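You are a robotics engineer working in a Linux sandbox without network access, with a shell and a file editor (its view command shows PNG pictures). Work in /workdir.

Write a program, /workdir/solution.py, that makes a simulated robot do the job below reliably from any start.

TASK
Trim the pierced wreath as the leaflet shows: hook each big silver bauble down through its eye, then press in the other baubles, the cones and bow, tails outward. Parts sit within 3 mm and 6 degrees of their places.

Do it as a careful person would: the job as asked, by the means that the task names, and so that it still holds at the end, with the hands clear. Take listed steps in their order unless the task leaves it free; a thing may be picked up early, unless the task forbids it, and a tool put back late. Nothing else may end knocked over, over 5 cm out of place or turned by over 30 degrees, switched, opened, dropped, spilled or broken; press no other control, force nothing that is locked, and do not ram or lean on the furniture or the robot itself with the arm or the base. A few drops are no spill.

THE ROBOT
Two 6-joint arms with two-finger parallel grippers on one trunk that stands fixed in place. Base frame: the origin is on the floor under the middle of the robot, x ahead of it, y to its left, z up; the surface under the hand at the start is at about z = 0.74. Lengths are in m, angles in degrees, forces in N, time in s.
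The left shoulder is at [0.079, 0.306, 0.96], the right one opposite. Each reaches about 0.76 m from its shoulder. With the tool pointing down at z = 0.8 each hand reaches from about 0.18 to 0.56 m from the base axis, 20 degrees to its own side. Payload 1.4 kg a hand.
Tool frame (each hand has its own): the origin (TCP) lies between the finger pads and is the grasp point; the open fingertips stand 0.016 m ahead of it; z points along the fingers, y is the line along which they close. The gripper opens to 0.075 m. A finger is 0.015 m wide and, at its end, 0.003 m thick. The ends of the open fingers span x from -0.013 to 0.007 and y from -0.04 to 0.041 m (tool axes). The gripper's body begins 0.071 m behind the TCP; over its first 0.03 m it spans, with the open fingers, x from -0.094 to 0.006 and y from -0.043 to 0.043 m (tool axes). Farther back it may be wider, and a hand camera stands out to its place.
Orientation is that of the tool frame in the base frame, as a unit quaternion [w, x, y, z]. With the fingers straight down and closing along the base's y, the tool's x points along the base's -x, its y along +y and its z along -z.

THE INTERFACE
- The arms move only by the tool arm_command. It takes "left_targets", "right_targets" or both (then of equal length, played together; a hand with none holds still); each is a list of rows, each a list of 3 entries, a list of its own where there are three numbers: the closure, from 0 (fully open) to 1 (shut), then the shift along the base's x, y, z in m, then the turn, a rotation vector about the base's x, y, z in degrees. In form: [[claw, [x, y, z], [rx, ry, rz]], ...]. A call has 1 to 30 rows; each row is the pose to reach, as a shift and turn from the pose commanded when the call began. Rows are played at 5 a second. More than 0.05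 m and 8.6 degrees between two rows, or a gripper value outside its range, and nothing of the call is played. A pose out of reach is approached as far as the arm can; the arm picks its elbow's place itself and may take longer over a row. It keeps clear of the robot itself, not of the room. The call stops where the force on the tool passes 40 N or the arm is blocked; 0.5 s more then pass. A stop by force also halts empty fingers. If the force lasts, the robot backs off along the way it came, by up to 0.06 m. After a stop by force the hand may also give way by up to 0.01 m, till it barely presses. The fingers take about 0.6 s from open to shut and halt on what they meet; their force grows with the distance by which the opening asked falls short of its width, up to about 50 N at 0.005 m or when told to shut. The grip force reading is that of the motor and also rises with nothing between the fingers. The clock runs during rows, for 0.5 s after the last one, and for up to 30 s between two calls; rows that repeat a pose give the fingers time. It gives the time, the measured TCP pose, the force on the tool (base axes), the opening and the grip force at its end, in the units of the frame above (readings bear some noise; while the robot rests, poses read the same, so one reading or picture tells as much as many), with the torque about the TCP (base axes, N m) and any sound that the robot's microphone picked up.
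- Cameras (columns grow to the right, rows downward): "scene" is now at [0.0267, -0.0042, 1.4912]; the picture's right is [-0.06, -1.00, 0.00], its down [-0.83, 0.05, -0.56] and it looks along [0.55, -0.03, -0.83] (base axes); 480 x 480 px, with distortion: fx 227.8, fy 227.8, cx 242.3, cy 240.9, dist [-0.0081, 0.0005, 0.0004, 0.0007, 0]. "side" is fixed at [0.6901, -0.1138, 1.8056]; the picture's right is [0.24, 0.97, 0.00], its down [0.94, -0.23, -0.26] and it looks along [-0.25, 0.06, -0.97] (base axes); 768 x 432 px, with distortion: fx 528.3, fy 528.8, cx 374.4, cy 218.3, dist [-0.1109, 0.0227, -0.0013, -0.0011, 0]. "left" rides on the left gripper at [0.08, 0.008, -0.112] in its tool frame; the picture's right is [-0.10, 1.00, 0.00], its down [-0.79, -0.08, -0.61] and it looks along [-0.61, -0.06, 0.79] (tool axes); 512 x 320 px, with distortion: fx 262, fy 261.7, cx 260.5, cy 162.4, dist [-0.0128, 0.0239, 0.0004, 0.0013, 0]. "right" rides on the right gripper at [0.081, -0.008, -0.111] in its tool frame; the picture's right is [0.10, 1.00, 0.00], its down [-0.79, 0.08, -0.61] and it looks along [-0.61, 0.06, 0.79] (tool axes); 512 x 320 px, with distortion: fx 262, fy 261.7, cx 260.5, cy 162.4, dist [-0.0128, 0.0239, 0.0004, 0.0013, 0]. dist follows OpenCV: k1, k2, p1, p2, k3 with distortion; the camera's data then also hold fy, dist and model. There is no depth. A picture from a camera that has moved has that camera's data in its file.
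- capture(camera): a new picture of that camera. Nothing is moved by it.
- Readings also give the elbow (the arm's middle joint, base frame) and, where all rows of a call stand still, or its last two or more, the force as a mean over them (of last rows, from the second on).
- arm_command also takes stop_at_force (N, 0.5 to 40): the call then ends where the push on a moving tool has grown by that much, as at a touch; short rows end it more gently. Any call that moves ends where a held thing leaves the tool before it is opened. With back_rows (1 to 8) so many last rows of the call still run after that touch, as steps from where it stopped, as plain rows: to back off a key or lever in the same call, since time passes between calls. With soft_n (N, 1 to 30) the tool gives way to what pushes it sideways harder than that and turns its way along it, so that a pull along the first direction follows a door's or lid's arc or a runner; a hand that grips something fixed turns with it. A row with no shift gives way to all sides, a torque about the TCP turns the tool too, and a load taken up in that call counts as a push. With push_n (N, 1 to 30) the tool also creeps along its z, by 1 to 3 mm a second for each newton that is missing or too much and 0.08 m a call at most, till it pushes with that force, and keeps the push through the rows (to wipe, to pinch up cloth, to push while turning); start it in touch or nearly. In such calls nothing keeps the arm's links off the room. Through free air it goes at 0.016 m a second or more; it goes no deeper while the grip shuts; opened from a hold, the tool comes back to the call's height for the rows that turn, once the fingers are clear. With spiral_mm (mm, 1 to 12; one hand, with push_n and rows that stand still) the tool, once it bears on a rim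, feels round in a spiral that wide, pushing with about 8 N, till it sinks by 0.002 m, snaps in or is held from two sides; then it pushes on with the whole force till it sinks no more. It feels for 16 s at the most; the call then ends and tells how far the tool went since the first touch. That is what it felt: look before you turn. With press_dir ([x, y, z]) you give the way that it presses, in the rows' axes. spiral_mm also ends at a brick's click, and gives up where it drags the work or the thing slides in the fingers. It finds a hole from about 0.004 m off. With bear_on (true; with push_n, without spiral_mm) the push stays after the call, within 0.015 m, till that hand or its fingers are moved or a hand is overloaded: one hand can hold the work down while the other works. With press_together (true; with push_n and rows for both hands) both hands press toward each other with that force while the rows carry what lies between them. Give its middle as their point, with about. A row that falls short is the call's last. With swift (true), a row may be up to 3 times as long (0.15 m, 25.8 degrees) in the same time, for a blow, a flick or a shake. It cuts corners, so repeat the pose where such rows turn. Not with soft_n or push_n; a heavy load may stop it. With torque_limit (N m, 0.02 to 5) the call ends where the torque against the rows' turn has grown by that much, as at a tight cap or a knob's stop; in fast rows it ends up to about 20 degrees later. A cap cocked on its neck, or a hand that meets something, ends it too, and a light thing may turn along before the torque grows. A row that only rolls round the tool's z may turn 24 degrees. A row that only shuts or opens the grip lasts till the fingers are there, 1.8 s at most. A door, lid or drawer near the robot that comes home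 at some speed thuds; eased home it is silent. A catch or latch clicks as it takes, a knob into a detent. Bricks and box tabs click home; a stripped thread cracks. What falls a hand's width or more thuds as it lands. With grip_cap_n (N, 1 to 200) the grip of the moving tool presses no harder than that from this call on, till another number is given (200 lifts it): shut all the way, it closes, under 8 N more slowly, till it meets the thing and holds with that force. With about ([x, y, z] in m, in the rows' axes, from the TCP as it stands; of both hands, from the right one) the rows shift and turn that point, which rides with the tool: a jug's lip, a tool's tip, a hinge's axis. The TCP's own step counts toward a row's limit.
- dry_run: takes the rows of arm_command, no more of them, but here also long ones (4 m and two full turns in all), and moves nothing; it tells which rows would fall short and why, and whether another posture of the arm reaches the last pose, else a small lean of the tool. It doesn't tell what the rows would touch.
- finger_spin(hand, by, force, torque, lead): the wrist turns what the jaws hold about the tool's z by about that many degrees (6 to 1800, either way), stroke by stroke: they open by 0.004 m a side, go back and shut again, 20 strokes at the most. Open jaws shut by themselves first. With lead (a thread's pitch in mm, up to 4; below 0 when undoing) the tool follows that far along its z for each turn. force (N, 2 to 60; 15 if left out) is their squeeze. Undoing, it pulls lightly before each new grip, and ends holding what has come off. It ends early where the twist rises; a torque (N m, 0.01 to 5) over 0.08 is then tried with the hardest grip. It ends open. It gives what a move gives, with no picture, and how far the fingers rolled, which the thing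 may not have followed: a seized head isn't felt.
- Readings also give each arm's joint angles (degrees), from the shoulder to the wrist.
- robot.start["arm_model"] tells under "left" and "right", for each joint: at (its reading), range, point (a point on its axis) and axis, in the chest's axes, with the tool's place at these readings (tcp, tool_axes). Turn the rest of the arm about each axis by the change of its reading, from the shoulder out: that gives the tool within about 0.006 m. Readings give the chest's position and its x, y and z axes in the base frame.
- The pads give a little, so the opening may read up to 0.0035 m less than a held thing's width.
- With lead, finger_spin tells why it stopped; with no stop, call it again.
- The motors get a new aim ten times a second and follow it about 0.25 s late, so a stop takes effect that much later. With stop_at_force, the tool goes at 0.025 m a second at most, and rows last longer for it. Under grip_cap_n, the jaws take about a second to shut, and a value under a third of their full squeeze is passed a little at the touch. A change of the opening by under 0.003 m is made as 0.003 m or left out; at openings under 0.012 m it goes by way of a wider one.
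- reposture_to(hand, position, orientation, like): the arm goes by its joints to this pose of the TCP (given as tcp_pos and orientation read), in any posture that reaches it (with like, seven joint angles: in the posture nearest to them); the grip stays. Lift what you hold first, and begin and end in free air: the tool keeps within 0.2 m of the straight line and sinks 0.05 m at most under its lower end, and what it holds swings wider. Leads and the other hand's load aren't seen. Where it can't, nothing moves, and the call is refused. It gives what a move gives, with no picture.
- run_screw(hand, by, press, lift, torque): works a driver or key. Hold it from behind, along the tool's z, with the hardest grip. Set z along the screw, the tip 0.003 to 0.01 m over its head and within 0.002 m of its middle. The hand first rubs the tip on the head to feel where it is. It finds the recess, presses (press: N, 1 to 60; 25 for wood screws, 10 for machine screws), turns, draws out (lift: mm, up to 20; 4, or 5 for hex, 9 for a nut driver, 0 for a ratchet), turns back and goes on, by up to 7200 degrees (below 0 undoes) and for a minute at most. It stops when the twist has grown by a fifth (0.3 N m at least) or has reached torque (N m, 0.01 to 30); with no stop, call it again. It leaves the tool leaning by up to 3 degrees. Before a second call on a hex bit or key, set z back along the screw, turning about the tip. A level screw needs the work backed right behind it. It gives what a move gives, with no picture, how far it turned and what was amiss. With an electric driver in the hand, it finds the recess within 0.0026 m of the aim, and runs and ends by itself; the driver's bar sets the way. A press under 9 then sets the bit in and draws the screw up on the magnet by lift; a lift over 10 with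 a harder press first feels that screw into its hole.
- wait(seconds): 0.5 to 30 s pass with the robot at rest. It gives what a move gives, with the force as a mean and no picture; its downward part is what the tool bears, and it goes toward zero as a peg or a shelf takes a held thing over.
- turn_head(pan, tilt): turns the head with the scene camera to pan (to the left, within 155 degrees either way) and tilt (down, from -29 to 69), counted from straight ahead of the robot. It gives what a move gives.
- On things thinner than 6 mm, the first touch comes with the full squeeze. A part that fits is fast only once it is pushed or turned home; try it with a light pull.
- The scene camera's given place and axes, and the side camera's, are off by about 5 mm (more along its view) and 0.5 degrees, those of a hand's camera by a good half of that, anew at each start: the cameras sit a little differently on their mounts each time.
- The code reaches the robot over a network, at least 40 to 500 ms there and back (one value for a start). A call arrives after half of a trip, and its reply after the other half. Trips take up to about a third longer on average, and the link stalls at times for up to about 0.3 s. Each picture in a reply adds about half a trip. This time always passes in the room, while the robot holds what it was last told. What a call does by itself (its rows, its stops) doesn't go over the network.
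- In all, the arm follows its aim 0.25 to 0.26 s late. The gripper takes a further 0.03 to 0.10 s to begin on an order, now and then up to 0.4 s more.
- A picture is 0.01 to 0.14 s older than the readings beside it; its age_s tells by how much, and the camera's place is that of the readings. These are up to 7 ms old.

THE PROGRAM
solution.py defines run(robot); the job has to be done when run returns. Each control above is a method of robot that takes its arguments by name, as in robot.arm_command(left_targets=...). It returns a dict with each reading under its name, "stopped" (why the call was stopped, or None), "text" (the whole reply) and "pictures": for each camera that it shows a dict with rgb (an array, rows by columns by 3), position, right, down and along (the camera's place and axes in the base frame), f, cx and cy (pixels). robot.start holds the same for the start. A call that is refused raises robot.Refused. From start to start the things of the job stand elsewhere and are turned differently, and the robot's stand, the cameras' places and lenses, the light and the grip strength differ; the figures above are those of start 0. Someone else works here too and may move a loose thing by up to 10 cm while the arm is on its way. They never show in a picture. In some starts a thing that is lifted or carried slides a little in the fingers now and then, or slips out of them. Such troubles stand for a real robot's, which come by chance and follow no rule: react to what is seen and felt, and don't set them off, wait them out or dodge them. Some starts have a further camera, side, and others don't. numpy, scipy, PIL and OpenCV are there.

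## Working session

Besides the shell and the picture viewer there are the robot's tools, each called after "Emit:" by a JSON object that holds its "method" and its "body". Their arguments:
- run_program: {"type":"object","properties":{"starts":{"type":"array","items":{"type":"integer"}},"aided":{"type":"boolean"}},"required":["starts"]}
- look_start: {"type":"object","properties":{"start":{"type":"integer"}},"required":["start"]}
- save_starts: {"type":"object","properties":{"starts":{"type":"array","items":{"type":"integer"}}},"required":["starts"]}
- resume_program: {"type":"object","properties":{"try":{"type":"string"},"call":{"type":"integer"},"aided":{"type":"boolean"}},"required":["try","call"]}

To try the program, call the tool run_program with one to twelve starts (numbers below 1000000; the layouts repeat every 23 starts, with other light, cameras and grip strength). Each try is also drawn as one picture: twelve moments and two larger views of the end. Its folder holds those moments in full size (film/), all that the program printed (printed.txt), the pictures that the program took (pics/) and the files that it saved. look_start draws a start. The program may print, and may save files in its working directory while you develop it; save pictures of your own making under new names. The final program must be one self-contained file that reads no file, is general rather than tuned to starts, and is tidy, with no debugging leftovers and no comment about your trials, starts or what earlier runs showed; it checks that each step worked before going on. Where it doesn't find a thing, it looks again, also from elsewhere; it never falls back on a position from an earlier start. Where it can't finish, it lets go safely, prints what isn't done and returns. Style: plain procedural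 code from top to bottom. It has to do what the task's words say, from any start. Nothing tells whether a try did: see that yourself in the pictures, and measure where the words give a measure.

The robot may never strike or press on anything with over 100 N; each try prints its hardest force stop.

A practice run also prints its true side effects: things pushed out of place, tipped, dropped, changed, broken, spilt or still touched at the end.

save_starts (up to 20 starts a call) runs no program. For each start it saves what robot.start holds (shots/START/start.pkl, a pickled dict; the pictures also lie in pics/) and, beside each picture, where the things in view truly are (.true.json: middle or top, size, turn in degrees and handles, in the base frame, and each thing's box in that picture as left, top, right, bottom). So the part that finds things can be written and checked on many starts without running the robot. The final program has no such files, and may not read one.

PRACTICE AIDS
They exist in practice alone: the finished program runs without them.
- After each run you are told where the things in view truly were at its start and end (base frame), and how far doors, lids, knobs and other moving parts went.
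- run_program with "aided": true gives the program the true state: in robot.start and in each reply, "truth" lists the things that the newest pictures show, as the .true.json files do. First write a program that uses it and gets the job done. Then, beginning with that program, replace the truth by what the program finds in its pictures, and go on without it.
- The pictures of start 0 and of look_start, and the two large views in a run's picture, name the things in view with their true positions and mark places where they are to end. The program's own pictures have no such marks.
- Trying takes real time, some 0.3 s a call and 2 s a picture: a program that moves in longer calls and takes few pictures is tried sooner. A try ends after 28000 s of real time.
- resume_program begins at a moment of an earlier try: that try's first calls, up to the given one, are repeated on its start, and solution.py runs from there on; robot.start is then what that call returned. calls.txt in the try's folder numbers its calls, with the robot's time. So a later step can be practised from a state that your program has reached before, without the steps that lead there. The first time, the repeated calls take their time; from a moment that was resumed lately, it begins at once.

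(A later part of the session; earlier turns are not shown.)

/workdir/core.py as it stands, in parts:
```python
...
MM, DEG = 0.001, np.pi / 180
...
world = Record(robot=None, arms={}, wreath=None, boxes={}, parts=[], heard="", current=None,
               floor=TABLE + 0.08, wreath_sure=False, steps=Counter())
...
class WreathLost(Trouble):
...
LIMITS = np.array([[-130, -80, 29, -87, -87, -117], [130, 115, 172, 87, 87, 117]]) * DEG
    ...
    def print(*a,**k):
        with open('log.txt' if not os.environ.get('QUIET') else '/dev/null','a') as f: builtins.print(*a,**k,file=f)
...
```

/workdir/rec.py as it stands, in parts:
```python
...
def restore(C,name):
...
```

```bash
cd /workdir && python3 lg.py 043_start12 150 9999 | grep -v "^Not done\|VERDICT\|before the grip\|above\|sunk\| off\|left at" | cut -c1-150 | sed -n '/^S 3/,$p' | head -140
```

```text
S 3 n 185 t 341
 examine hook [403.2 227.7 743.6] z [-0.91 -0.42 0.04] [65 28 9] [96 30 9] T419,230,744/-65/90
 plan cost 4.3 edges 55669 legs [(L,19,14,1.6),(R,8,pass,1.4),(put,0,2,1.3)]
 at grip [1.3 -0.2 1.4 0 -0.4 0.1] n=202 gap 28.2
   ~hook 419,230,744/-65/90>418,231,744/-58/85 n203
 closed on 19.4 n=203 gap 17.7
   ~hook 418,231,744/-58/85>293,-1,883/7/25 n205
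 to pass [0.7 -0 0.1 -1.4 4.8 0.5] [40 1 0] [51 1 0] [-0.1 -0.1 0.2 0.1 0.5 -0] T236,257,744/0/90
   ~hook 293,-1,883/7/25>212,-81,745/74/85 n214
the right arm stopped: stopped in row 1 (left hand): the held thing left the tool; the commanded pose is now the measured one
   ~hook 212,-81,745/74/85>211,-56,744/-113/90 n215
S 3 n 215 t 401
S 3 n 224 t 424
 examine hook [526.1 176.2 729] z [-0.14 -0.43 0.89] [0 0 0] [0 0 0] T557,301,744/46/90
 examine hook [522.6 170.6 743.3] z [-0.15 0.98 0.13] [0 0 1] [28 0 8] T557,301,744/46/90
the hook part is not where it was
S 3 n 237 t 444
 examine hook [234.1 243.7 746] z [-0.08 -0.83 -0.55] [70 25 17] [101 32 18] T236,257,744/0/90
 plan cost 0 edges 84684 legs
 no plan at start 0 at goal 50581
 plan cost 0 edges 83427 legs
 no plan at start 0 at goal 51542
there is no way to move the hook part
S 3 n 248 t 468
 examine hook [234.1 244.4 745.1] z [-0.01 -1 0.05] [80 34 11] [98 36 18] T236,257,744/0/90
 plan cost 0 edges 112797 legs
 no plan at start 0 at goal 49144
 plan cost 0 edges 119737 legs
 no plan at start 0 at goal 50146
 stroke left merit 5.1 square 0.9 cost 0.1 tilt 38 [9.6 -54.2 0] [-4.1 23.9 0.5] 48
 stroke right merit 5.1 square 0.9 cost 0.2 tilt 41 [6.1 -34.5 0] [-4 23.4 0.7] 73
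 at grip [0.5 0.8 1.7 1.2 -0.5 -0.8] n=279 gap 0 [thud]
   ~hook 236,257,744/0/90>242,231,744/16/90 n282
 raked n=282 gap 0 [thud]
S 3 n 285 t 539
 examine hook [243.8 216.3 745.1] z [0.28 -0.96 0.03] [54 35 18] [90 36 18] T242,230,744/16/90
 plan cost 6 edges 132637 legs [(L,19,1,1.0),(put,0,1,1.0),(L,19,1,1.0),(R,8,pass,1.7),(put,0,2,1.3)]
 at grip [-2.5 -5.8 0 3.6 -2.2 4.2] n=315 gap 27.9 [thud]
   ~hook 242,231,744/16/90>246,230,744/22/83 n316
 closed on 19.4 n=316 gap 18 [thud]
   ~hook 246,230,744/22/83>329,299,781/18/83 n342
   ~hook 329,299,781/18/83>326,306,775/15/81 n345
   ~hook 326,306,775/15/81>328,309,777/15/80 n346
 bears [-7.8 -7.2 -3.6 4 -7.3 4.6] n=346 gap 18
   ~hook 328,309,777/15/80>335,312,799/14/79 n348
the hook part does not go in
S 3 n 349 t 652
 plan cost 4.9 edges 130605 legs [(put,0,2,1.0),(L,19,2,1.0),(R,8,pass,1.8),(put,0,1,1.1)]
   ~hook 335,312,799/14/79>299,291,776/-176/84 n357
   ~hook 299,291,776/-176/84>296,291,771/-174/83 n360
 bears [-0.8 -1 -0 -1.7 -0.4 1.7] n=361 gap 18
   ~hook 296,291,771/-174/83>296,292,772/174/90 n363
S 3 n 366 t 684
 examine hook [295.5 310.8 771.9] z [0.08 1 0] [45 20 15] [98 25 18] T296,292,772/174/90
 examine hook [295.9 310.5 772] z [0.1 0.99 0.04] [90 38 24] [146 43 27] T296,292,772/174/90
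 plan cost 3.8 edges 56446 legs [(L,19,6,1.1),(R,8,pass,1.4),(put,0,3,1.3)]
   ~hook 296,292,772/174/90>301,292,772/-174/90 n395
 at grip [-4.3 -13.9 -7.2 4.8 -6.4 6.5] n=408 gap 28.9
   ~hook 301,292,772/-174/90>298,292,772/-174/90 n409
 closed on 19.4 n=409 gap 0
the hook part was not gripped as planned
S 3 n 414 t 760
 examine hook [294.5 311 770.8] z [-0.09 0.99 -0.05] [64 34 16] [100 36 18] T298,292,772/-174/90
 plan cost 3.8 edges 54833 legs [(L,19,7,1.1),(R,8,pass,1.5),(put,0,0,1.2)]
 at grip [-1.8 -10.5 -3.7 4.6 -6.7 7.1] n=454 gap 27.9
   ~hook 298,292,772/-174/90>299,290,775/166/97 n455
 closed on 19.4 n=455 gap 11.9
   ~hook 299,290,775/166/97>300,291,772/178/90 n457
the hook part was not gripped as planned
S 3 n 460 t 832
 examine hook [298.3 310.4 771.8] z [0.04 1 0.02] [73 36 16] [95 36 17] T300,291,772/178/90
 plan cost 3.5 edges 52859 legs [(L,19,6,1.0),(R,8,pass,1.4),(put,0,5,1.0)]
   ~hook 300,291,772/178/90>300,291,772/176/90 n491
 at grip [-0.7 -16.5 -4.8 5.3 -6.9 5.8] n=500 gap 27.9
   ~hook 300,291,772/176/90>298,291,773/171/90 n501
 closed on 19.4 n=501 gap 11.9
   ~hook 298,291,773/171/90>299,293,772/170/90 n503
the hook part was not gripped as planned
S 3 n 506 t 905
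 examine hook [299.3 311.1 770.1] z [0.18 0.98 0.01] [80 36 18] [88 36 18] T299,293,772/170/90
 plan cost 3.5 edges 55642 legs [(L,19,3,1.0),(R,8,pass,1.4),(put,0,1,1.1)]
   ~hook 299,293,772/170/90>305,293,772/-178/90 n532
 at grip [-4.7 -16.3 -3.9 4 -6 5.1] n=546 gap 27.9
   ~hook 305,293,772/-178/90>300,293,773/165/89 n547
 closed on 19.4 n=547 gap 11.9
   ~hook 300,293,773/165/89>303,296,772/163/90 n549
the hook part was not gripped as planned
S 3 n 552 t 974
 examine hook [305.6 314.1 771.1] z [0.28 0.96 0.01] [66 33 11] [95 36 16] T303,296,772/163/90
 plan cost 3.9 edges 55448 legs [(L,19,5,1.0),(R,8,pass,1.6),(put,0,4,1.2)]
   ~hook 303,296,772/163/90>304,296,772/160/90 n592
 at grip [-3.1 -11.2 -4.3 4 -6.4 6.5] n=592 gap 27.9
 closed on 19.4 n=593 gap 11.9
the left arm stopped: row 1 (row 1: joint 6 at its end (1 is at the shoulder); short by 0.003 m and 1 degrees)
   ~hook 304,296,772/160/90>305,297,774/157/90 n595
S 4 n 595 t 1037
   ~hook 305,297,774/157/90>562,335,766/38/80 n600
 examine hook [566.6 294.8 742.6] z [0.72 -0.69 -0.02] [64 26 15] [73 30 17] T557,301,744/46/90
 plan cost 5.7 edges 126712 legs [(L,19,12,1.2),(put,0,12,1.1),(R,19,1,1.0),(L,8,pass,1.4),(put,0,1,1.0)]
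   ~hook 562,335,766/38/80>572,346,744/-33/90 n604
   ~hook+ 557,301,744/46/90>557,304,744/34/90 n604
 at grip [-0 -0.4 1.8 0.3 -0.7 -0] n=616 gap 27.9
   ~hook 557,304,744/34/90>556,304,744/51/86 n617
 closed on 19.4 n=617 gap 18
   ~hook 556,304,744/51/86>423,41,744/-34/90 n638
```

```bash
cd /workdir && cat src/a_base.py
```

```text
"""Trim the pierced wreath as the leaflet shows.

The arms are first calibrated against the wreath's own hole pattern. Every part is then found
by fitting its shape to the edges in the hand cameras' pictures, carried to its place (set down
and taken anew on the way where one grip cannot do it), pressed home and checked.
Lengths are in metres, angles in radians and poses are 4x4 matrices in the base frame.
"""
import itertools
from collections import Counter
from functools import cache, partial
from types import SimpleNamespace as Record

import cv2
import numpy as np
from scipy.spatial import ConvexHull
from scipy.spatial.transform import Rotation

MM, DEG = 0.001, np.pi / 180
UP = np.array([0.0, 0.0, 1.0])
TABLE = 0.74
random = np.random.default_rng(0)
world = Record(robot=None, arms={}, wreath=None, boxes={}, parts=[], heard="", current=None,
               floor=TABLE + 0.08, wreath_sure=False, steps=Counter())


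class Trouble(Exception):
    """A step did not work out and has to be planned anew."""


class WreathLost(Trouble):
    """The wreath has to be found anew."""


# ---------------------------------------------------------------- poses

def pose(position=(0, 0, 0), rotation=np.eye(3)):
    position, rotation = np.asarray(position, float), np.asarray(rotation, float)
    T = np.zeros(np.broadcast_shapes(position.shape[:-1], rotation.shape[:-2]) + (4, 4))
    T[..., :3, :3], T[..., :3, 3], T[..., 3, 3] = rotation, position, 1
    return T


def turn(axis, angle):
    """A turn about the x, y or z axis (0, 1, 2)."""
    i, j = (axis + 1) % 3, (axis + 2) % 3
    T = np.zeros(np.shape(angle) + (4, 4)) + np.eye(4)
    T[..., i, i] = T[..., j, j] = np.cos(angle)
    T[..., j, i], T[..., i, j] = np.sin(angle), -np.sin(angle)
    return T


def rotation(vector):
    vector = np.array(vector, float)
    return Rotation.from_rotvec(vector.reshape(-1, 3)).as_matrix().reshape(vector.shape + (3,))


def inverse(T):
    R = np.swapaxes(T[..., :3, :3], -1, -2)
    return pose(-(R @ T[..., :3, 3:])[..., 0], R)


def nudged(T, step):
    """T shifted by step[:3] and turned about its own origin by step[3:], in the outer axes."""
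    step = np.asarray(step, float)
    return pose(T[..., :3, 3] + step[..., :3], rotation(step[..., 3:]) @ T[..., :3, :3])


def difference(A, B):
    """The step that nudges B to A."""
    R = A[..., :3, :3] @ np.swapaxes(B[..., :3, :3], -1, -2)
    spin = Rotation.from_matrix(R.reshape(-1, 3, 3)).as_rotvec().reshape(R.shape[:-1])
    return np.concatenate([A[..., :3, 3] - B[..., :3, 3], spin], -1)


def shifted(T, shift):
    return pose(shift) @ T


def carry(T, points):
    return points @ np.swapaxes(T[..., :3, :3], -1, -2) + T[..., None, :3, 3]


def norm(v):
    return np.sqrt((v * v).sum(-1))


def unit(v):
    return v / (norm(v)[..., None] + 1e-12)


def heading(v):
    return np.arctan2(v[..., 1], v[..., 0])


def any_angles(count):
    return random.uniform(-np.pi, np.pi, count)


def downward(count, slant):
    """Random orientations whose z axes point down within an angle."""
    lean = np.arccos(random.uniform(np.cos(slant), 1, count))
    return turn(2, any_angles(count)) @ turn(1, np.pi - lean) @ turn(2, any_angles(count))


def polar(radius, angle, z=0.0):
    return np.stack(np.broadcast_arrays(radius * np.cos(angle), radius * np.sin(angle), z), -1)


# ---------------------------------------------------------------- the arms' geometry

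LINKS = pose([[0, 0, 0], [0.02, 0, 0], [0, 0, 0.264], [0.245, 0, 0.06], [0, 0, -0.074], [0, 0, 0]])
AXES = (2, 1, 1, 1, 0, 2)
ZEROS = np.array([0, 0, -90, -90, 0, 0]) * DEG
FLANGE = turn(1, np.pi) @ pose([0.044, 0, 0.1663])
LIMITS = np.array([[-130, -80, 29, -87, -87, -117], [130, 115, 172, 87, 87, 117]]) * DEG
MASSES = np.array([0, 1.47, 0.98, 0.47, 0.4, 0.75])
MASS_CENTRES = np.array([[0, 0, 0], [0, 0, 0.13], [0.125, 0, 0.05], [0, 0, -0.055], [0, 0, 0], [-0.02, 0, -0.07]])
STIFFNESS = np.array([80, 80, 80, 10, 10, 10.0])
MOUNTS = {"left": pose([0.0801, 0.0077, -0.111], rotation(np.array([-28.5, -31.47, 91.7]) * DEG)),
          "right": pose([0.0801, -0.0077, -0.1114], rotation(np.array([-30.6, -27.75, 81.1]) * DEG))}
OPENING = 0.075
BACKLASH, UNLOADED = 0.14 * DEG, np.array([1, 0, 0, 0, 1, 1], bool)

# What the readings miss: joint zeros, sag under load, backlash, the arm's foot, the camera's mount.
ERROR_MEAN = np.r_[np.zeros(6), np.full(3, 0.3 * DEG), -0.2 * DEG, np.full(5, -0.07 * DEG), np.zeros(4), -0.7 * DEG,
                   np.zeros(7)]
ERROR_SPREAD = np.r_[np.array([1, 1, 1, 3, 3, 3]) * DEG, np.full(3, 0.2 * DEG), np.full(6, 0.07 * DEG),
                     np.array([6, 5, 4]) * MM, np.array([0.4, 0.5, 0.01]) * DEG, np.full(3, 2 * MM),
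                     np.full(3, 0.3 * DEG)]


def chain(arm, q):
    """The frames of the six links."""
    T, frames = pose(arm.shoulder), []
    for j in range(6):
        T = T @ LINKS[j] @ turn(AXES[j], q[..., j] + ZEROS[j])
        frames.append(T)
    return np.stack(frames, -3)


def forward(arm, q):
    return chain(arm, q)[..., 5, :, :] @ FLANGE


def backward(arm, T):
    """The joint angles of a tool pose, NaN where it is out of reach."""
    T = T @ inverse(FLANGE)
    wrist = T[..., :3, 3] - arm.shoulder
    swing = heading(wrist)
    M = turn(2, -swing) @ T
    pitch = np.arctan2(M[..., 0, 2], M[..., 2, 2])
    out = norm(wrist[..., :2]) - 0.02 + 0.074 * np.sin(pitch)
    up = wrist[..., 2] + 0.074 * np.cos(pitch)
    upper, fore = 0.264, np.hypot(0.245, 0.06)
    cosine = (out ** 2 + up ** 2 - upper ** 2 - fore ** 2) / (2 * upper * fore)
    bend = np.arccos(np.where(np.abs(cosine) < 1, cosine, np.nan))
    shoulder = np.arctan2(out, up) - np.arctan2(fore * np.sin(bend), upper + fore * cosine)
    elbow = bend + np.arctan2(0.06, 0.245)
    return np.stack([swing, shoulder, elbow, pitch + np.pi - shoulder - elbow,
                     np.arcsin(np.clip(-M[..., 1, 2], -1, 1)), np.arctan2(M[..., 1, 0], M[..., 1, 1])], -1)


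def joint_axes(frames):
    return np.stack([frames[..., j, :3, AXES[j]] for j in range(6)], -2)


def jacobian(arm, q, point):
    frames = chain(arm, q)
    axes = joint_axes(frames)
    columns = np.concatenate([np.cross(axes, point[..., None, :] - frames[..., :3, 3]), axes], -1)
    return np.swapaxes(columns, -1, -2)


def weight_torque(arm, q):
    frames = chain(arm, q)
    centres = carry(frames, MASS_CENTRES[:, None])[..., 0, :]
    moment = np.cumsum((MASSES[:, None] * centres)[..., ::-1, :], -2)[..., ::-1, :]
    moment = moment - np.cumsum(MASSES[::-1])[::-1, None] * frames[..., :3, 3]
    return (np.cross(moment, -9.81 * UP) * joint_axes(frames)).sum(-1)


def joint_error(arm, q, lean, errors):
    sag = np.zeros(np.broadcast_shapes(q.shape, errors.shape[:-1] + (6,)))
    sag[..., 1:4] = errors[..., 6:9] * weight_torque(arm, q)[..., 1:4] / [6, 5, 1]
    return errors[..., :6] + sag + errors[..., 9:15] * lean


def foot_error(arm, errors):
    step = errors[..., 15:21] + errors[..., 3:4] * [0.22, 0, 0, 0, 0, 0]
    return nudged(pose(arm.shoulder), step) @ pose(-arm.shoulder)


def true_tool(arm, q, lean=0.0, errors=None):
    """Where the tool truly is at the joint readings q; lean is the side on which the backlash lies."""
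    errors = arm.errors if errors is None else errors
    return foot_error(arm, errors) @ forward(arm, q + joint_error(arm, q, lean, errors))


def mount(arm, errors=None):
    return nudged(MOUNTS[arm.name], (arm.errors if errors is None else errors)[..., 21:])


def joints_for(arm, T, lean=0.0):
    """The joint readings at which the tool truly is at T."""
    q = backward(arm, inverse(foot_error(arm, arm.errors)) @ T)
    return q - joint_error(arm, q, lean, arm.errors)


def joint_room(q, limits=LIMITS):
    """The least distance to a joint's limit; negative where q cannot be reached."""
    return np.nan_to_num(np.minimum(q - limits[0], limits[1] - q).min(-1), nan=-1.0)


# ---------------------------------------------------------------- keeping clear of things

FINGER_Z = np.array([-60, -51, -48, -42, -31, -20, -10, -2, 4, 9, 13, 16]) * MM
FINGER_FRONT = np.array([-96, -96, -80, -65, -50, -40, -30, -22.5, -17, -12.5, -9.5, -7]) * MM
FINGER_THICKNESS = np.array([23, 23, 21, 19, 14.5, 10.5, 7, 5.3, 4.3, 3.6, 3, 2.6]) * MM
FINGER_BACK = 7.5 * MM
FINGER_POINTS = np.array([[x, y, z, max(0, -z) / 15]
                          for z, front, thickness in zip(FINGER_Z, FINGER_FRONT, FINGER_THICKNESS)
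                          for x in np.linspace(front, FINGER_BACK, 4 if z > 0 else 6) for y in (0, thickness)])
BODY_POINTS = np.array([[x, y, -70, 15] for x in np.linspace(-87, -3, 6) for y in np.linspace(-33, 33, 5)]
                       + [[-44, 0, z, 36] for z in (-110, -140, -170)] + [[x, 0, -125, 12] for x in (5, 25, 45, 65)]
                       + [[86, y, -120, 20] for y in (-8, 8)]) * MM
LINK_POINTS = [(2, [0, 0, 0], 0.055), (2, [0.07, 0, 0.055], 0.05), (2, [0.16, 0, 0.06], 0.045),
               (3, [0, 0, 0], 0.05), (3, [0.035, 0, -0.074], 0.04), (3, [0.065, 0, -0.074], 0.04)]
TRUNK = (pose([0.05, 0, 0.835]), np.array([0.127, 0.44, 0.03]))
BODY = [TRUNK, (pose([-0.03, 0, 1.2]), np.array([0.09, 0.09, 0.4])),
        *((pose([0.06, side, 0.94]), np.array([0.055, 0.055, 0.09])) for side in (0.3, -0.3))]
WREATH_TOP = 0.7692


def hand_spheres(gap):
    """The gripper at an opening as spheres (x, y, z, radius) in the tool frame."""
    shut = np.vstack([FINGER_POINTS, FINGER_POINTS * [1, -1, 1, 1], BODY_POINTS])
    sides = np.repeat([0.5, -0.5, 0], [len(FINGER_POINTS), len(FINGER_POINTS), len(BODY_POINTS)])
    return shut + np.multiply.outer(gap, sides[:, None] * [0, 1, 0, 0])


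def placed(T, spheres):
    centres = carry(T, spheres[..., :3])
    return np.concatenate([centres, np.broadcast_to(spheres[..., 3:], centres.shape[:-1] + (1,))], -1)


def link_spheres(arm, q):
    frames = chain(arm, q)
    return np.concatenate([placed(frames[..., j, :, :], np.array([[*centre, radius]])) for j, centre, radius in LINK_POINTS], -2)


def arm_spheres(arm, q, gap, load=None):
    hand = hand_spheres(gap) if load is None else np.vstack([hand_spheres(gap), load])
    return np.concatenate([link_spheres(arm, q), placed(true_tool(arm, q), hand)], -2)


def part_spheres(but=None):
    """The spheres of each part that is not in a hand."""
    return [placed(part.pose, part.shape.spheres) for part in world.parts if part is not but and not part.holder]


def distance_to_spheres(points, spheres):
    distances = [np.zeros(0)]
    for first in range(0, len(points), 4000):
        some = points[first:first + 4000]
        squares = (some ** 2).sum(1)[:, None] + (spheres[:, :3] ** 2).sum(1) - 2 * some @ spheres[:, :3].T
        distances.append((np.sqrt(np.abs(squares)) - spheres[:, 3]).min(1))
    return np.concatenate(distances)


def distance_to_box(points, box):
    outside = np.abs((points - box[0][:3, 3]) @ box[0][:3, :3]) - box[1]
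    return norm(np.maximum(outside, 0)) + np.minimum(outside.max(-1), 0)


def distance_to_wreath(points):
    radius = norm(points[..., :2] - world.wreath[:2, 3])
    side, above = np.abs(radius - 0.1135) - 0.04, points[..., 2] - WREATH_TOP + 0.014
    return np.hypot(np.maximum(side, 0), np.maximum(above, 0)) - 0.014


def distance_to_room(points, parts, far=0.03):
    """How far points are from the fixed things, the wreath and the spheres of the given parts, up to far."""
    distance, columns = np.full(len(points), far), np.ascontiguousarray(points.T)
    things = [(T[:3, 3], np.abs(T[:3, :3]) @ half, partial(distance_to_box, box=(T, half)))
              for T, half in (*BODY, *world.boxes.values())]
    things += [(spheres[0, :3], (np.abs(spheres[:, :3] - spheres[0, :3]) + spheres[:, 3:]).max(0),
                partial(distance_to_spheres, spheres=spheres)) for spheres in parts]
    if world.wreath is not None:
        things.append((world.wreath[:3, 3], np.array([0.17, 0.17, 0.001]) + UP * 0.015, distance_to_wreath))
    for centre, half, measure in things:
        near = np.flatnonzero(np.abs(columns[1] - centre[1]) < half[1] + far)
        for axis in (2, 0):
            near = near[np.abs(columns[axis, near] - centre[axis]) < half[axis] + far]
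        if len(near):
            distance[near] = np.minimum(distance[near], measure(points[near]))
    return distance


def distance_to_arm(points, arm):
    body = arm_spheres(arm, arm.q, arm.gap, load_spheres(arm))
    return distance_to_spheres(points, body[(body[:, 3] > 0.005) | (np.arange(len(body)) % 5 == 0)] + [0, 0, 0, 0.025])


def margins(spheres, arm):
    """How far each set of an arm's spheres keeps from the floor set for it, and from the room and the other arm."""
    points = spheres[..., :3].reshape(-1, 3)
    around = np.minimum(distance_to_room(points, part_spheres(), 0.1), distance_to_arm(points, other_arm(arm)))
    return (np.reshape([points[:, 2] - world.floor, around], (2,) + spheres.shape[:-1]) - spheres[..., 3]).min(-1)


def load_spheres(arm):
    held = [placed(part.in_hand, part.shape.spheres) for part in world.parts if part.holder is arm]
    return held[0] if held else None


def room_at(arm, q):
    return margins(arm_spheres(arm, q, arm.gap, load_spheres(arm)), arm)


# ---------------------------------------------------------------- moving

def take_readings(reply):
    """Joint angles from the joint and tool readings together, which is finer than either."""
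    for arm in world.arms.values():
        side = np.sign(arm.shoulder[1])
        read = np.array(reply[arm.name + "_joint angles"]) * DEG
        q = np.array([-side * read[0], read[1], read[3], read[4], side * (read[5] - np.pi / 2), side * read[6]])
        w, x, y, z = reply[arm.name + "_orientation"]
        tool = pose(reply[arm.name + "_tcp_pos"], Rotation.from_quat([x, y, z, w]).as_matrix())
        weights = np.repeat([1 / (0.1 * MM), 1 / (0.05 * DEG)], 3)
        A = np.vstack([jacobian(arm, q, tool[:3, 3]) * weights[:, None], np.eye(6) / (0.04 * DEG)])
        misfit = np.r_[difference(tool, forward(arm, q)) * weights, np.zeros(6)]
        q = q + np.linalg.lstsq(A, misfit, rcond=None)[0]
        if arm.q is None:
            arm.q = arm.aim = q
        pushed = (arm.aim - q - arm.lag_bias) / (friction_lag(arm, q, 1) - arm.lag_bias)
        arm.q, arm.lean = q, np.clip(np.where(UNLOADED, arm.lean + (q - arm.q) / BACKLASH, pushed), -1, 1)
        arm.gap, arm.grip_force = reply[arm.name + "_finger_gap"], reply[arm.name + "_grasp_force"]
        arm.force = np.array(reply[arm.name + "_wrist_force"])
    world.heard += " " + str(reply.get("heard", ""))


def friction_lag(arm, q, way):
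    """How far the aim has to lead each joint for it to slide in the given way (+1 or -1)."""
    load = np.abs(weight_torque(arm, q))
    band = ([0.2, 0.55, 0.35, 0.45, 0.6, 0.6] + load * [0, 0.1, 0.1, 0.25, 0.2, 0]) * DEG
    return arm.lag_bias + way * band * arm.lag_scale


def tool_of(arm):
    return true_tool(arm, arm.q, arm.lean)


def play(arm, aims, **options):
    """Send joint aims as rows; the arm's aim is taken up anew where the call is cut short."""
    aims = np.clip(aims, np.minimum(LIMITS[0] - 2 * DEG, arm.aim), np.maximum(LIMITS[1] + 2 * DEG, arm.aim))
    for first in range(0, len(aims), 30):
        steps = difference(forward(arm, aims[first:first + 30]), forward(arm, arm.aim))
        rows = [[arm.claw, step[:3].tolist(), (step[3:] / DEG).tolist()] for step in steps]
        try:
            reply = world.robot.arm_command(**{arm.name + "_targets": rows}, **options)
        except world.robot.Refused as refusal:
            raise Trouble(f"the {arm.name} arm refused a move: {refusal}") from refusal
        before = arm.aim, arm.q, tool_of(arm)  #D
        arm.aim = aims[first:first + 30][-1]
        take_readings(reply)
        if getattr(world, "verbose", 0): print("      n", world.robot.n, "daim", (arm.aim - before[0]) / DEG, "dq", (arm.q - before[1]) / DEG, "lag", (arm.aim - arm.q) / DEG, "d", (tool_of(arm) - before[2])[:3, 3] * 1e3)  #D
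        short = [key for key in reply if "out of reach" in key]
        if reply["stopped"] or short:
            arm.aim = arm.q.copy()
            raise Trouble(f"the {arm.name} arm stopped: {reply['stopped'] or reply[short[0]]}")


def ramp(arm, start, end, pace=1.0):
    """Evenly spaced joint angles from start to end, each within a row's reach of the one before."""
    steps = np.diff(forward(arm, np.linspace(start, end, 9)), axis=0)
    length = max(norm(steps[:, :3, 3]).max() / 0.04, norm(steps[:, :3, :3].reshape(-1, 9)).max() / (10 * DEG))
    return list(np.linspace(start, end, int(8 * length / pace) + 2)[1:])


def follow(arm, waypoints):
    """Pass through joint waypoints, leading each joint by its friction."""
    aims, q = [arm.aim], arm.q
    for goal in waypoints:
        way = np.sign(goal - q) * (np.abs(goal - q) > 0.1 * DEG)
        aims += ramp(arm, aims[-1], goal + friction_lag(arm, goal, way))
        arm.way, slid, q = way, np.abs(goal - q) > 2 * DEG, goal
    play(arm, aims[1:] + aims[-1:] * 2)
    for _ in range(2):
        if (np.abs(arm.aim - arm.q - arm.lag_bias) > friction_lag(arm, arm.q, 1.3) - arm.lag_bias + 0.3 * DEG).any():
            play(arm, aims[-1:] * 2)
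    arm.lean, arm.leads = np.where(slid & UNLOADED, arm.way, arm.lean), np.zeros((3, 6))
    miss = np.clip(arm.aim - arm.q - friction_lag(arm, arm.q, arm.way), -0.5 * DEG, 0.5 * DEG) * slid
    arm.lag_bias = arm.lag_bias + 0.1 * miss * ~UNLOADED
    arm.lag_scale = np.clip(arm.lag_scale + 0.1 * miss * arm.way / DEG, 0.5, 1.8)


def joint_distance(a, b):
    return norm((b - a) * [1.5, 1.5, 1, 0.6, 0.6, 0.4])


def detours(arm, goal):
    """Joint angles over and behind the two ends of a move, through which it may lead."""
    nodes = []
    for q in (arm.q, goal, (arm.q + goal) / 2):
        tool = true_tool(arm, q)
        nodes += [joints_for(arm, shifted(tool, rise * way)) for rise in (0.05, 0.11) for way in (UP, -tool[:3, 2])]
        nodes += [q - [0, lift * DEG, 0, 0, 0, 0] for lift in (12, 30)]
        nodes.append(np.r_[q[0], arm.park[1:4], 0, q[5]])
    return [tuple(q) for q in nodes if joint_room(q) > 0]


def explore(start, goal, is_free):
    """Grow trees of random free moves from both ends till they meet; gives the path, or None."""
    trees = [{start: [start]}, {goal: [goal]}]
    for attempt in range(700):
        own, other = trees if attempt % 2 else trees[::-1]
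        target = random.uniform(*LIMITS)
        near = min(own, key=partial(joint_distance, target))
        new = tuple(near + (target - near) * min(1, random.uniform(0.1, 0.7) / joint_distance(target, near)))
        if is_free(near, new):
            own[new] = own[near] + [new]
            if is_free(new, across := min(other, key=partial(joint_distance, np.array(new)))):
                path = own[new] + other[across][::-1]
                return path[::-1] if path[0] == goal else path
    return None


def route(arm, goal):
    """Waypoints on which the arm and what it holds keep clear of everything."""
    if joint_room(goal) < 0:
        raise Trouble(f"the {arm.name} arm does not reach")
    start, end = tuple(arm.q), tuple(goal)
    at_ends = np.minimum(room_at(arm, np.array([start, end])), 0.015)[..., None]
    slopes = 0.03 + 2 * np.maximum(-at_ends, 0)

    @cache
    def is_free(a, b):
        path = np.linspace(a, b, int(joint_distance(np.array(a), b) / (1.5 * DEG)) + 3)
        wanted = (at_ends + slopes * np.array([joint_distance(arm.q, path), joint_distance(goal, path)])).min(1)
        wanted = np.minimum(wanted, 0.025) - 0.002
        return all((room_at(arm, path[some]) > wanted[:, some]).all() for some in (slice(3, None, 8), slice(None)))

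    if is_free(start, end):
        return [goal]
    paths = [(start, *via, end) for count in (1, 2) for via in itertools.permutations(detours(arm, goal), count)]
    paths.sort(key=lambda path: (joint_distance(np.array(path[1:]), path[:-1]) + 0.05).sum())
    path = next((path for path in paths if all(map(is_free, path, path[1:]))), None) or explore(start, end, is_free)
    if not path:
        raise Trouble(f"no free way for the {arm.name} arm")
    waypoints = [start]
    while waypoints[-1] != end:
        waypoints.append(next(node for node in path[::-1] if is_free(waypoints[-1], node)))
    return np.array(waypoints[1:])


def travel(arm, goal):
    follow(arm, route(arm, goal))


def set_fingers(arm, gap, **options):
    arm.claw = float(np.clip(1 - gap / OPENING, 0, 1))
    play(arm, [arm.aim] * 4, **options)


def other_arm(arm):
    return world.arms["left" if arm.name == "right" else "right"]


def is_parked(arm):
    return np.abs(arm.q - arm.park).max() < 5 * DEG


def park(arm):
    if not is_parked(arm):
        travel(arm, arm.park)


def make_way(arm, goal):
    """Park the other arm if it is near the way of this one."""
    spheres = arm_spheres(arm, np.linspace(arm.q, goal, 8), arm.gap).reshape(-1, 4)
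    if (distance_to_arm(spheres[:, :3], other_arm(arm)) - spheres[:, 3]).min() < 0.02:
        park(other_arm(arm))


def start_arms():
    for name, side in (("left", 1), ("right", -1)):
        world.arms[name] = Record(name=name, shoulder=np.array([0.06, 0.3 * side, 0.96]), errors=ERROR_MEAN.copy(),
                                  park=np.array([55 * side, -12, 100, 75, 0, 0]) * DEG, claw=0.0, q=None,
                                  way=np.zeros(6), lean=np.zeros(6), leads=np.zeros((3, 6)),
                                  lag_bias=np.zeros(6), lag_scale=np.ones(6), gains=np.ones(3, np.float32))
    take_readings(world.robot.start)
    for arm in world.arms.values():
        make_view(world.robot.start["pictures"][arm.name], arm)
```

```bash
cd /workdir && cat > t50.py <<'EOF'
import sys,glob,re; sys.path.insert(0,'/workdir')
from dv import *
for f in sorted(glob.glob('runs/043_start12/ck_*.pkl'),key=lambda f:int(re.search(r'ck_(\d+)',f).group(1))):
    rec.restore(C,f); a=world.arms['left']
    print(f[-10:],a.q/DEG,(a.aim-a.q)/DEG,'bias',a.lag_bias/DEG,'leads',np.abs(a.leads).max(0)/DEG)
print(LIMITS/DEG, a.errors[:6]/DEG)
EOF
python3 t50.py; sed -n 395,412p runs/043_start12/calls.txt | cut -c1-250
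```

```text
/ck_32.pkl [-48.91  58.69  46.71  69.81  -4.2    0.16] [ 0.3   1.63 -1.41  0.92  0.12 -0.53] bias [ 0.   -0.05 -0.15  0.02  0.    0.  ] leads [0.05 0.3  0.3  0.36 0.1  0.16]
/ck_39.pkl [-34.27  60.86  43.5   76.65 -39.81   6.55] [ 0.25  0.71  1.54 -1.09 -1.22  0.54] bias [ 0.   -0.05 -0.1  -0.03  0.    0.  ] leads [0. 0. 0. 0. 0. 0.]
/ck_92.pkl [-34.62  40.69  88.71  58.32   5.4  -20.5 ] [-0.11  0.29  0.5  -0.49  0.63  0.35] bias [ 0.   -0.2  -0.16  0.03  0.    0.  ] leads [0. 0. 0. 0. 0. 0.]
ck_116.pkl [-33.29  30.3   96.41  53.13   1.51 -24.61] [-0.45 -1.43 -0.77  0.65 -0.63  0.53] bias [ 0.   -0.21 -0.16  0.04  0.    0.  ] leads [0.19 0.3  0.1  0.13 0.15 0.12]
ck_135.pkl [-29.98  24.3  104.9   43.31  -4.09 -24.  ] [-0.01 -1.16 -0.97  0.73 -0.58  0.05] bias [ 0.   -0.21 -0.12 -0.    0.    0.  ] leads [0.07 0.2  0.26 0.12 0.15 0.01]
ck_140.pkl [-19.8   28.59  93.36  54.78 -15.2  -52.42] [ 0.38 -1.23  0.4  -0.62 -0.72 -0.5 ] bias [ 0.   -0.17 -0.18  0.01  0.    0.  ] leads [0. 0. 0. 0. 0. 0.]
ck_178.pkl [-24.37  57.97  50.11  63.02  -6.91  92.98] [-0.   -1.75 -0.05  0.65  0.02 -0.77] bias [ 0.   -0.2  -0.15  0.02  0.    0.  ] leads [0.09 0.26 0.   0.17 0.09 0.14]
ck_185.pkl [ -25.72   44.93   67.86   54.09  -19.02 -112.88] [-0.19 -1.87  0.88 -0.82  0.41 -0.82] bias [ 0.   -0.2  -0.16  0.    0.    0.  ] leads [0. 0. 0. 0. 0. 0.]
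ck_215.pkl [-27.42  31.23 105.71  46.7  -49.52  69.2 ] [-0.44  1.03  0.26  0.02 -1.22  0.85] bias [ 0.   -0.21 -0.19  0.04  0.    0.  ] leads [0. 0. 0. 0. 0. 0.]
ck_224.pkl [  8.47  59.62  66.89  51.88 -47.41  72.43] [ 0.28 -0.76 -0.1   1.94 -1.74 -0.39] bias [ 0.   -0.18 -0.14  0.08  0.    0.  ] leads [0.02 1.   0.   1.   0.6  0.31]
ck_237.pkl [  3.24  53.47  76.17  56.98 -21.3  107.2 ] [ 0.37  0.9   2.64 -1.93 -2.43  2.11] bias [ 0.   -0.16 -0.13  0.08  0.    0.  ] leads [0. 0. 0. 0. 0. 0.]
ck_248.pkl [ -5.11  14.03 138.44  49.91   9.6   95.01] [ 0.71  0.87  1.17  0.2  -0.59  1.89] bias [ 0.   -0.1  -0.08  0.03  0.    0.  ] leads [0. 0. 0. 0. 0. 0.]
ck_285.pkl [ 54.82 -13.11  99.65  73.99  -0.2   -0.87] [ 0.46  0.2  -0.6   1.75  1.05  1.7 ] bias [ 0.    0.04 -0.1   0.06  0.    0.  ] leads [0. 0. 0. 0. 0. 0.]
ck_349.pkl [ -0.49  17.99 123.98  43.51  -8.81 -92.2 ] [-1.07 -1.69  1.3  -1.24  1.32  2.09] bias [ 0.    0.03 -0.08 -0.04  0.    0.  ] leads [0.6  0.3  0.3  0.6  0.47 0.3 ]
ck_366.pkl [  4.61   2.99 136.21  38.34   2.99  75.1 ] [ 0.27 -0.56  0.    0.46 -0.61  0.38] bias [ 0.    0.03 -0.04 -0.09  0.    0.  ] leads [0.46 0.51 0.5  0.13 0.46 0.8 ]
ck_414.pkl [   0.57    7.6   127.51   52.02  -13.42 -108.58] [-1.05 -1.97  0.76 -0.99  0.34  2.77] bias [ 0.   -0.    0.09 -0.18  0.    0.  ] leads [0.69 0.86 0.5  0.9  0.5  1.3 ]
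ck_460.pkl [  1.06   8.31 127.4   50.78 -14.97 -98.3 ] [-1.38 -1.82  0.89 -1.39  0.35  3.13] bias [ 0.   -0.05  0.16 -0.23  0.    0.  ] leads [0.9  0.68 0.5  0.9  0.49 1.3 ]
ck_506.pkl [   1.67    8.79  126.95   51.67  -13.88 -105.92] [-1.37 -2.18  1.14 -1.34  0.38  3.18] bias [ 0.   -0.12  0.16 -0.28  0.    0.  ] leads [0.9  0.5  0.5  0.9  0.49 1.3 ]
ck_552.pkl [  -0.99    7.19  129.     49.09   -9.7  -110.06] [-1.18 -2.09  1.15 -1.4   0.49  3.  ] bias [ 0.   -0.25  0.31 -0.43  0.    0.  ] leads [0.76 0.67 0.5  0.9  0.52 1.3 ]
ck_595.pkl [  -0.2    14.62  134.46   38.41  -11.13 -117.01] [-0.03 -0.03  0.15 -0.11  0.02  0.19] bias [ 0.   -0.25  0.41 -0.48  0.    0.  ] leads [0.3 0.3 0.3 0.3 0.3 0.3]
[[-130.  -80.   29.  -87.  -87. -117.]
 [ 130.  115.  172.   87.   87.  117.]] [-0.37  0.23  0.12  1.34  1.97  3.33]
395 729.8 s arm_command
396 731.5 s arm_command
397 733.3 s arm_command
398 734.7 s arm_command
399 736.3 s arm_command
400 738.1 s arm_command
401 739.4 s arm_command
402 741.0 s arm_command
403 742.8 s arm_command
404 744.4 s arm_command
405 745.7 s arm_command
406 747.1 s arm_command
407 748.5 s arm_command
408 749.9 s arm_command
409 751.9 s arm_command
410 753.2 s arm_command
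411 754.8 s arm_command
412 757.0 s arm_command
```

```bash
cd /workdir && python3 lg.py 043_start16 150 9999 | grep -v "^Not done\|VERDICT\|before the grip\|above\| off\|left at" | cut -c1-150 | sed -n '/^S 3/,$p' | head -130
```

```text
S 3 n 157 t 288
 plan cost 1.2 edges 34185 legs [(put,0,3,1.2)]
   ~hook 469,89,859/25/53>478,-27,810/-8/0 n160
 in hand [0.4 0.2 -0.1 -0.1 0.5 0.6] [0 31 5] [1 32 6] [18 18] doubt [0.5 1.1] T578,282,744/-16/90
 eye [0.4 -1.3 -1.7] [108 8 25] [129 9 32]
   ~hook 478,-27,810/-8/0>479,-31,796/-8/1 n179
   ~hook 479,-31,796/-8/1>478,-32,791/-8/0 n180
 sunk [-0.1 0.1 1.5 0 0.3 0.2] stays 1.5 n=182 gap 7.1
 bears 2 [0.1 0.1 -19.9 0.1 0.2 0.2] n=183 gap 7.1
   ~hook 478,-32,791/-8/0>478,-31,777/-8/0 n184
 bears 4 [-0.5 -1.1 -5.4 0.1 -0.2 0.3] n=185 gap 7.1
   ~hook 478,-31,777/-8/0>478,-31,769/-8/0 n186
 press 8 n=186 gap 7.1 [snap]
S 4 n 192 t 355
 examine hook [228.7 281.2 745] z [0.95 -0.3 -0] [79 34 13] [97 35 15] T215,288,744/72/90
 plan cost 6 edges 96228 legs [(L,19,13,1.2),(put,0,13,1.2),(L,19,10,1.1),(R,8,pass,1.5),(put,0,17,1.1)]
 at grip [4.2 -0.3 -0.1 -0.1 -1 0.3] n=208 gap 27.9 [snap]
 closed on 19.4 n=209 gap 18 [snap]
   ~hook 215,288,744/72/90>397,282,772/58/90 n212
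the left arm stopped: stopped in row 10 (left hand): the held thing left the tool; the commanded pose is now the measured one
S 4 n 213 t 408
S 4 n 220 t 423
 examine hook [420.5 141.1 736.9] z [0.53 0.3 -0.79] [0 0 3] [47 2 4] T397,282,772/58/90
 examine hook [417 143.7 737.4] z [0.7 -0.19 -0.69] [0 1 0] [51 4 2] T397,282,772/58/90
 examine hook [564.7 256.9 755] z [-0.38 -0.89 0.25] [29 23 15] [70 31 17] T578,282,744/-16/90
 examine hook [572 266.2 744] z [-0.29 -0.96 -0.01] [101 49 20] [121 49 22] T578,282,744/-16/90
 examine hook [556.4 254.8 766.1] z [-0.53 -0.57 0.63] [17 23 9] [80 36 18] T578,282,744/-16/90
 examine hook [557.4 253.6 764.7] z [-0.42 -0.82 0.39] [16 27 9] [121 44 25] T578,282,744/-16/90
the hook part is not where it was
S 4 n 250 t 478
 examine hook [572.2 265.8 744.6] z [-0.27 -0.96 0.01] [84 32 16] [102 36 18] T578,282,744/-16/90
 plan cost 4.2 edges 38469 legs [(L,19,21,1.7),(R,8,pass,1.4),(put,0,17,1.0)]
 at grip [0.2 -0.1 1 -0 -0.2 -0.1] n=276 gap 27.9 [snap,thud]
   ~hook 578,282,744/-16/90>579,282,744/-12/87 n277
 closed on 19.4 n=277 gap 18 [snap,thud]
   ~hook 579,282,744/-12/87>272,121,855/14/18 n279
 to pass [0.3 0.1 -0.2 -0.5 2.4 0.1] [35 1 0] [51 3 0] [0.2 -0 0.1 -0.4 1.1 0] T397,282,772/58/90
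   ~hook 272,121,855/14/18>271,120,856/13/19 n291
 at grip [-1.5 -3.5 -2.4 2.8 -1.1 0.2] n=300 gap 17 [snap,thud]
   ~hook 271,120,856/13/19>272,120,856/13/15 n301
 closed on 7.9 n=301 gap 6.8 [snap,thud]
   ~hook 272,120,856/13/15>274,123,857/13/16 n303
S 4 n 306 t 580
 plan cost 1.1 edges 34436 legs [(put,0,16,1.1)]
   ~hook 274,123,857/13/16>259,-17,808/-7/2 n310
 in hand [1.3 0.1 -0.6 -0 -3.5 1] [8 28 7] [15 34 9] [18 17] doubt [0.5 1.1] T397,282,772/58/90
 eye [-0.5 -0.2 0] [77 5 17] [99 6 18]
   ~hook 259,-17,808/-7/2>262,-14,801/-7/7 n339
   ~eyed 270,-55,787/-164/114>270,-55,788/-164/117 n340
   ~hook 262,-14,801/-7/7>262,-15,792/-7/9 n342
 sunk [-2.3 -3.5 -0.4 4.9 -2.5 -0.8] stays 3.4 n=342 gap 6.8
   ~hook 262,-15,792/-7/9>262,-15,790/-7/9 n343
 bears 2 [-2.1 -3.2 -20.8 5.1 -2.6 -0.9] n=343 gap 6.8
 bears 4 [-1.9 -3.6 -20.1 5.2 -2.8 -1.1] n=344 gap 6.8
 bears 7 [-1.6 -3.9 -19.1 5.5 -3 -1.5] n=345 gap 6.8
   ~hook 262,-15,790/-7/9>262,-15,806/-6/10 n347
the hook part does not go in
S 4 n 348 t 646
 plan cost 1.1 edges 36280 legs [(put,0,12,1.0)]
   ~hook 262,-15,806/-6/10>259,-17,811/-6/5 n349
 in hand [0.2 -0.1 -0.6 -0.5 4 -0.8] [4 30 5] [10 30 6] [17 18] doubt [0.4 0.8] T397,282,772/58/90
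 plan cost 1.1 edges 35281 legs [(put,0,16,1.0)]
   ~hook 259,-17,811/-6/5>257,-17,806/-8/2 n355
 in hand [0.5 0 -1.2 0.2 11.3 -0.2] [0 26 7] [7 28 7] [12 21] doubt [0.6 1.1] T397,282,772/58/90
 in hand [-0.5 0.1 -1.4 -0.3 12.7 -0.7] [0 28 7] [2 37 17] [12 16 7] doubt [0.5 1] T397,282,772/58/90
 plan cost 1.3 edges 34248 legs [(put,0,29,1.3)]
   ~hook 257,-17,806/-8/2>254,-16,807/-8/11 n363
 in hand [-0.5 -0 1.1 0.6 -8.5 1.6] [3 21 7] [12 27 7] [9 19] doubt [0.6 1.4] T397,282,772/58/90
 in hand [0.2 0.1 1.6 -0.6 -9 0.8] [9 22 13] [24 29 14] [9 18 8] doubt [0.6 1.3] T397,282,772/58/90
 in hand [0.3 0.1 1.9 -0.7 -7.2 0.3] [18 28 19] [34 41 22] [9 15 6 17] doubt [0.5 1] T397,282,772/58/90
 plan cost 1.1 edges 35049 legs [(put,0,22,1.1)]
   ~hook 254,-16,807/-8/11>260,-17,811/-9/4 n380
 in hand [-0.6 0.1 -0.5 1 -1.2 -0.8] [14 26 6] [21 35 9] [15 17] doubt [0.5 0.9] T397,282,772/58/90
 eye [1.9 -0.5 -1.9] [83 7 18] [106 9 19]
   ~hook 260,-17,811/-9/4>258,-15,797/-10/3 n405
   ~eyed 270,-55,788/-164/117>268,-55,788/-164/120 n406
   ~hook 258,-15,797/-10/3>258,-16,791/-10/3 n408
 sunk [0.4 -1.9 0.1 2.2 -1.2 -0.2] stays 2.9 n=408 gap 6.8
 bears 2 [0.3 -1.9 -21.5 2.3 -1.2 -0.3] n=409 gap 6.8
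   ~eyed 268,-55,788/-164/120>268,-55,786/-164/120 n410
 bears 4 [0.7 -1.5 -20.6 2.5 -1.2 -0.7] n=410 gap 6.8
   ~hook 258,-16,791/-10/3>257,-17,789/-9/2 n411
 bears 7 [1.2 -1.1 -18.9 2.8 -1.2 -1.1] n=411 gap 6.8
   ~eyed 268,-55,786/-164/120>270,-55,787/-163/118 n412
   ~hook 257,-17,789/-9/2>258,-18,806/-9/2 n413
the hook part does not go in
S 4 n 414 t 759
 plan cost 1.1 edges 34825 legs [(put,0,21,1.1)]
   ~hook 258,-18,806/-9/2>257,-16,806/-9/2 n415
 in hand [0.7 0.1 -0.5 0.6 5.3 -0] [3 25 5] [10 28 6] [13 17] doubt [0.6 1.2] T397,282,772/58/90
 in hand [1 0.1 -0.1 1.1 -5.1 0.3] [6 36 11] [14 47 14] [14 11 22] doubt [0.5 0.8] T397,282,772/58/90
 eye [3.4 1.2 2.1] [116 14 27] [152 18 40]
   ~hook 257,-16,806/-9/2>376,25,762/-1/180 n432
the silver baubles eye is not over the hole
S 5 n 435 t 802
 examine hook [376 22.9 746.8] z [0.57 -0.29 -0.77] [41 28 0] [73 36 9] T376,25,762/-1/180
 examine hook [373.9 23.9 745.9] z [-0.03 0 -1] [61 37 11] [126 52 15] T376,25,762/-1/180
 examine hook [373.4 24 746.3] z [0 0.01 -1] [83 52 22] [164 70 24] T376,25,762/-1/180
 examine hook [373.5 23.9 746.1] z [0.02 -0.02 -1] [77 58 19] [164 71 21] T376,25,762/-1/180
 plan cost 5.8 edges 87634 legs [(R,19,13,1.6),(L,8,pass,1.9),(put,0,55,2.3)]
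there is no way to move the hook part
S 5 n 454 t 841
 examine hook [373.1 23.6 746.2] z [0.03 -0.02 -1] [51 34 9] [86 36 9] T376,25,762/-1/180
 plan cost 5.8 edges 87366 legs [(R,19,18,1.5),(L,8,pass,2.1),(put,0,55,2.3)]
there is no way to move the hook part
S 5 n 463 t 857
 examine hook [478.6 -32.5 786] z [0.47 -0.41 -0.78] [41 17 9] [74 32 16] T478,-31,770/-8/0
 examine hook [476.4 -32.5 785.1] z [-0.43 0.9 -0.05] [100 10 3] [153 30 4] T478,-31,770/-8/0
 examine hook [476.5 -32.5 785] z [-0 0.03 1] [130 7 15] [197 7 22] T478,-31,770/-8/0
 plan cost 3.1 edges 61986 legs [(L,8,35,1.6),(put,0,33,1.5)]
 at grip [-0.6 0.5 -1.1 -0.1 -0.2 -0.1] n=491 gap 17
 closed on 7.9 n=492 gap 6.8
   ~wreath 373,-15,756/-3/0>371,-13,757/-2/0 n497
   ~eyed 270,-55,787/-163/118>269,-56,788/-161/118 n497
   ~eyed+ 385,95,788/-91/113>381,97,789/-90/113 n497
   ~eyed++ 472,-65,787/157/116>471,-62,788/157/117 n497
   ~hook 478,-31,769/-8/0>477,-27,771/-8/2 n497
the wreath is not where it was
 wreath again [0.9 0.7] [370.6 -15.7] [371.2 -17]
S 5 n 504 t 934
 examine hook [476.6 -29 784.9] z [-0 0.01 1] [85 3 16] [94 3 17] T477,-27,770/-10/0
 examine hook [476.6 -29.1 784.6] z [0 -0 1] [131 9 23] [142 9 24] T477,-27,770/-10/0
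 plan cost 2.9 edges 62036 legs [(L,8,31,1.3),(put,0,31,1.5)]
 at grip [0.5 -0.3 1.4 -0.2 -0.3 -0] n=515 gap 16.7
 closed on 7.9 n=516 gap 7.1
   ~wreath 371,-13,757/-2/0>317,103,817/10/6 n526
   ~eyed 269,-56,788/-161/118>225,41,843/-149/119 n526
   ~eyed+ 381,97,789/-90/113>301,214,844/-78/118 n526
   ~eyed++ 471,-62,788/157/117>416,79,860/170/118 n526
   ~hook 477,-27,771/-8/2>419,113,841/-3/15 n526
```

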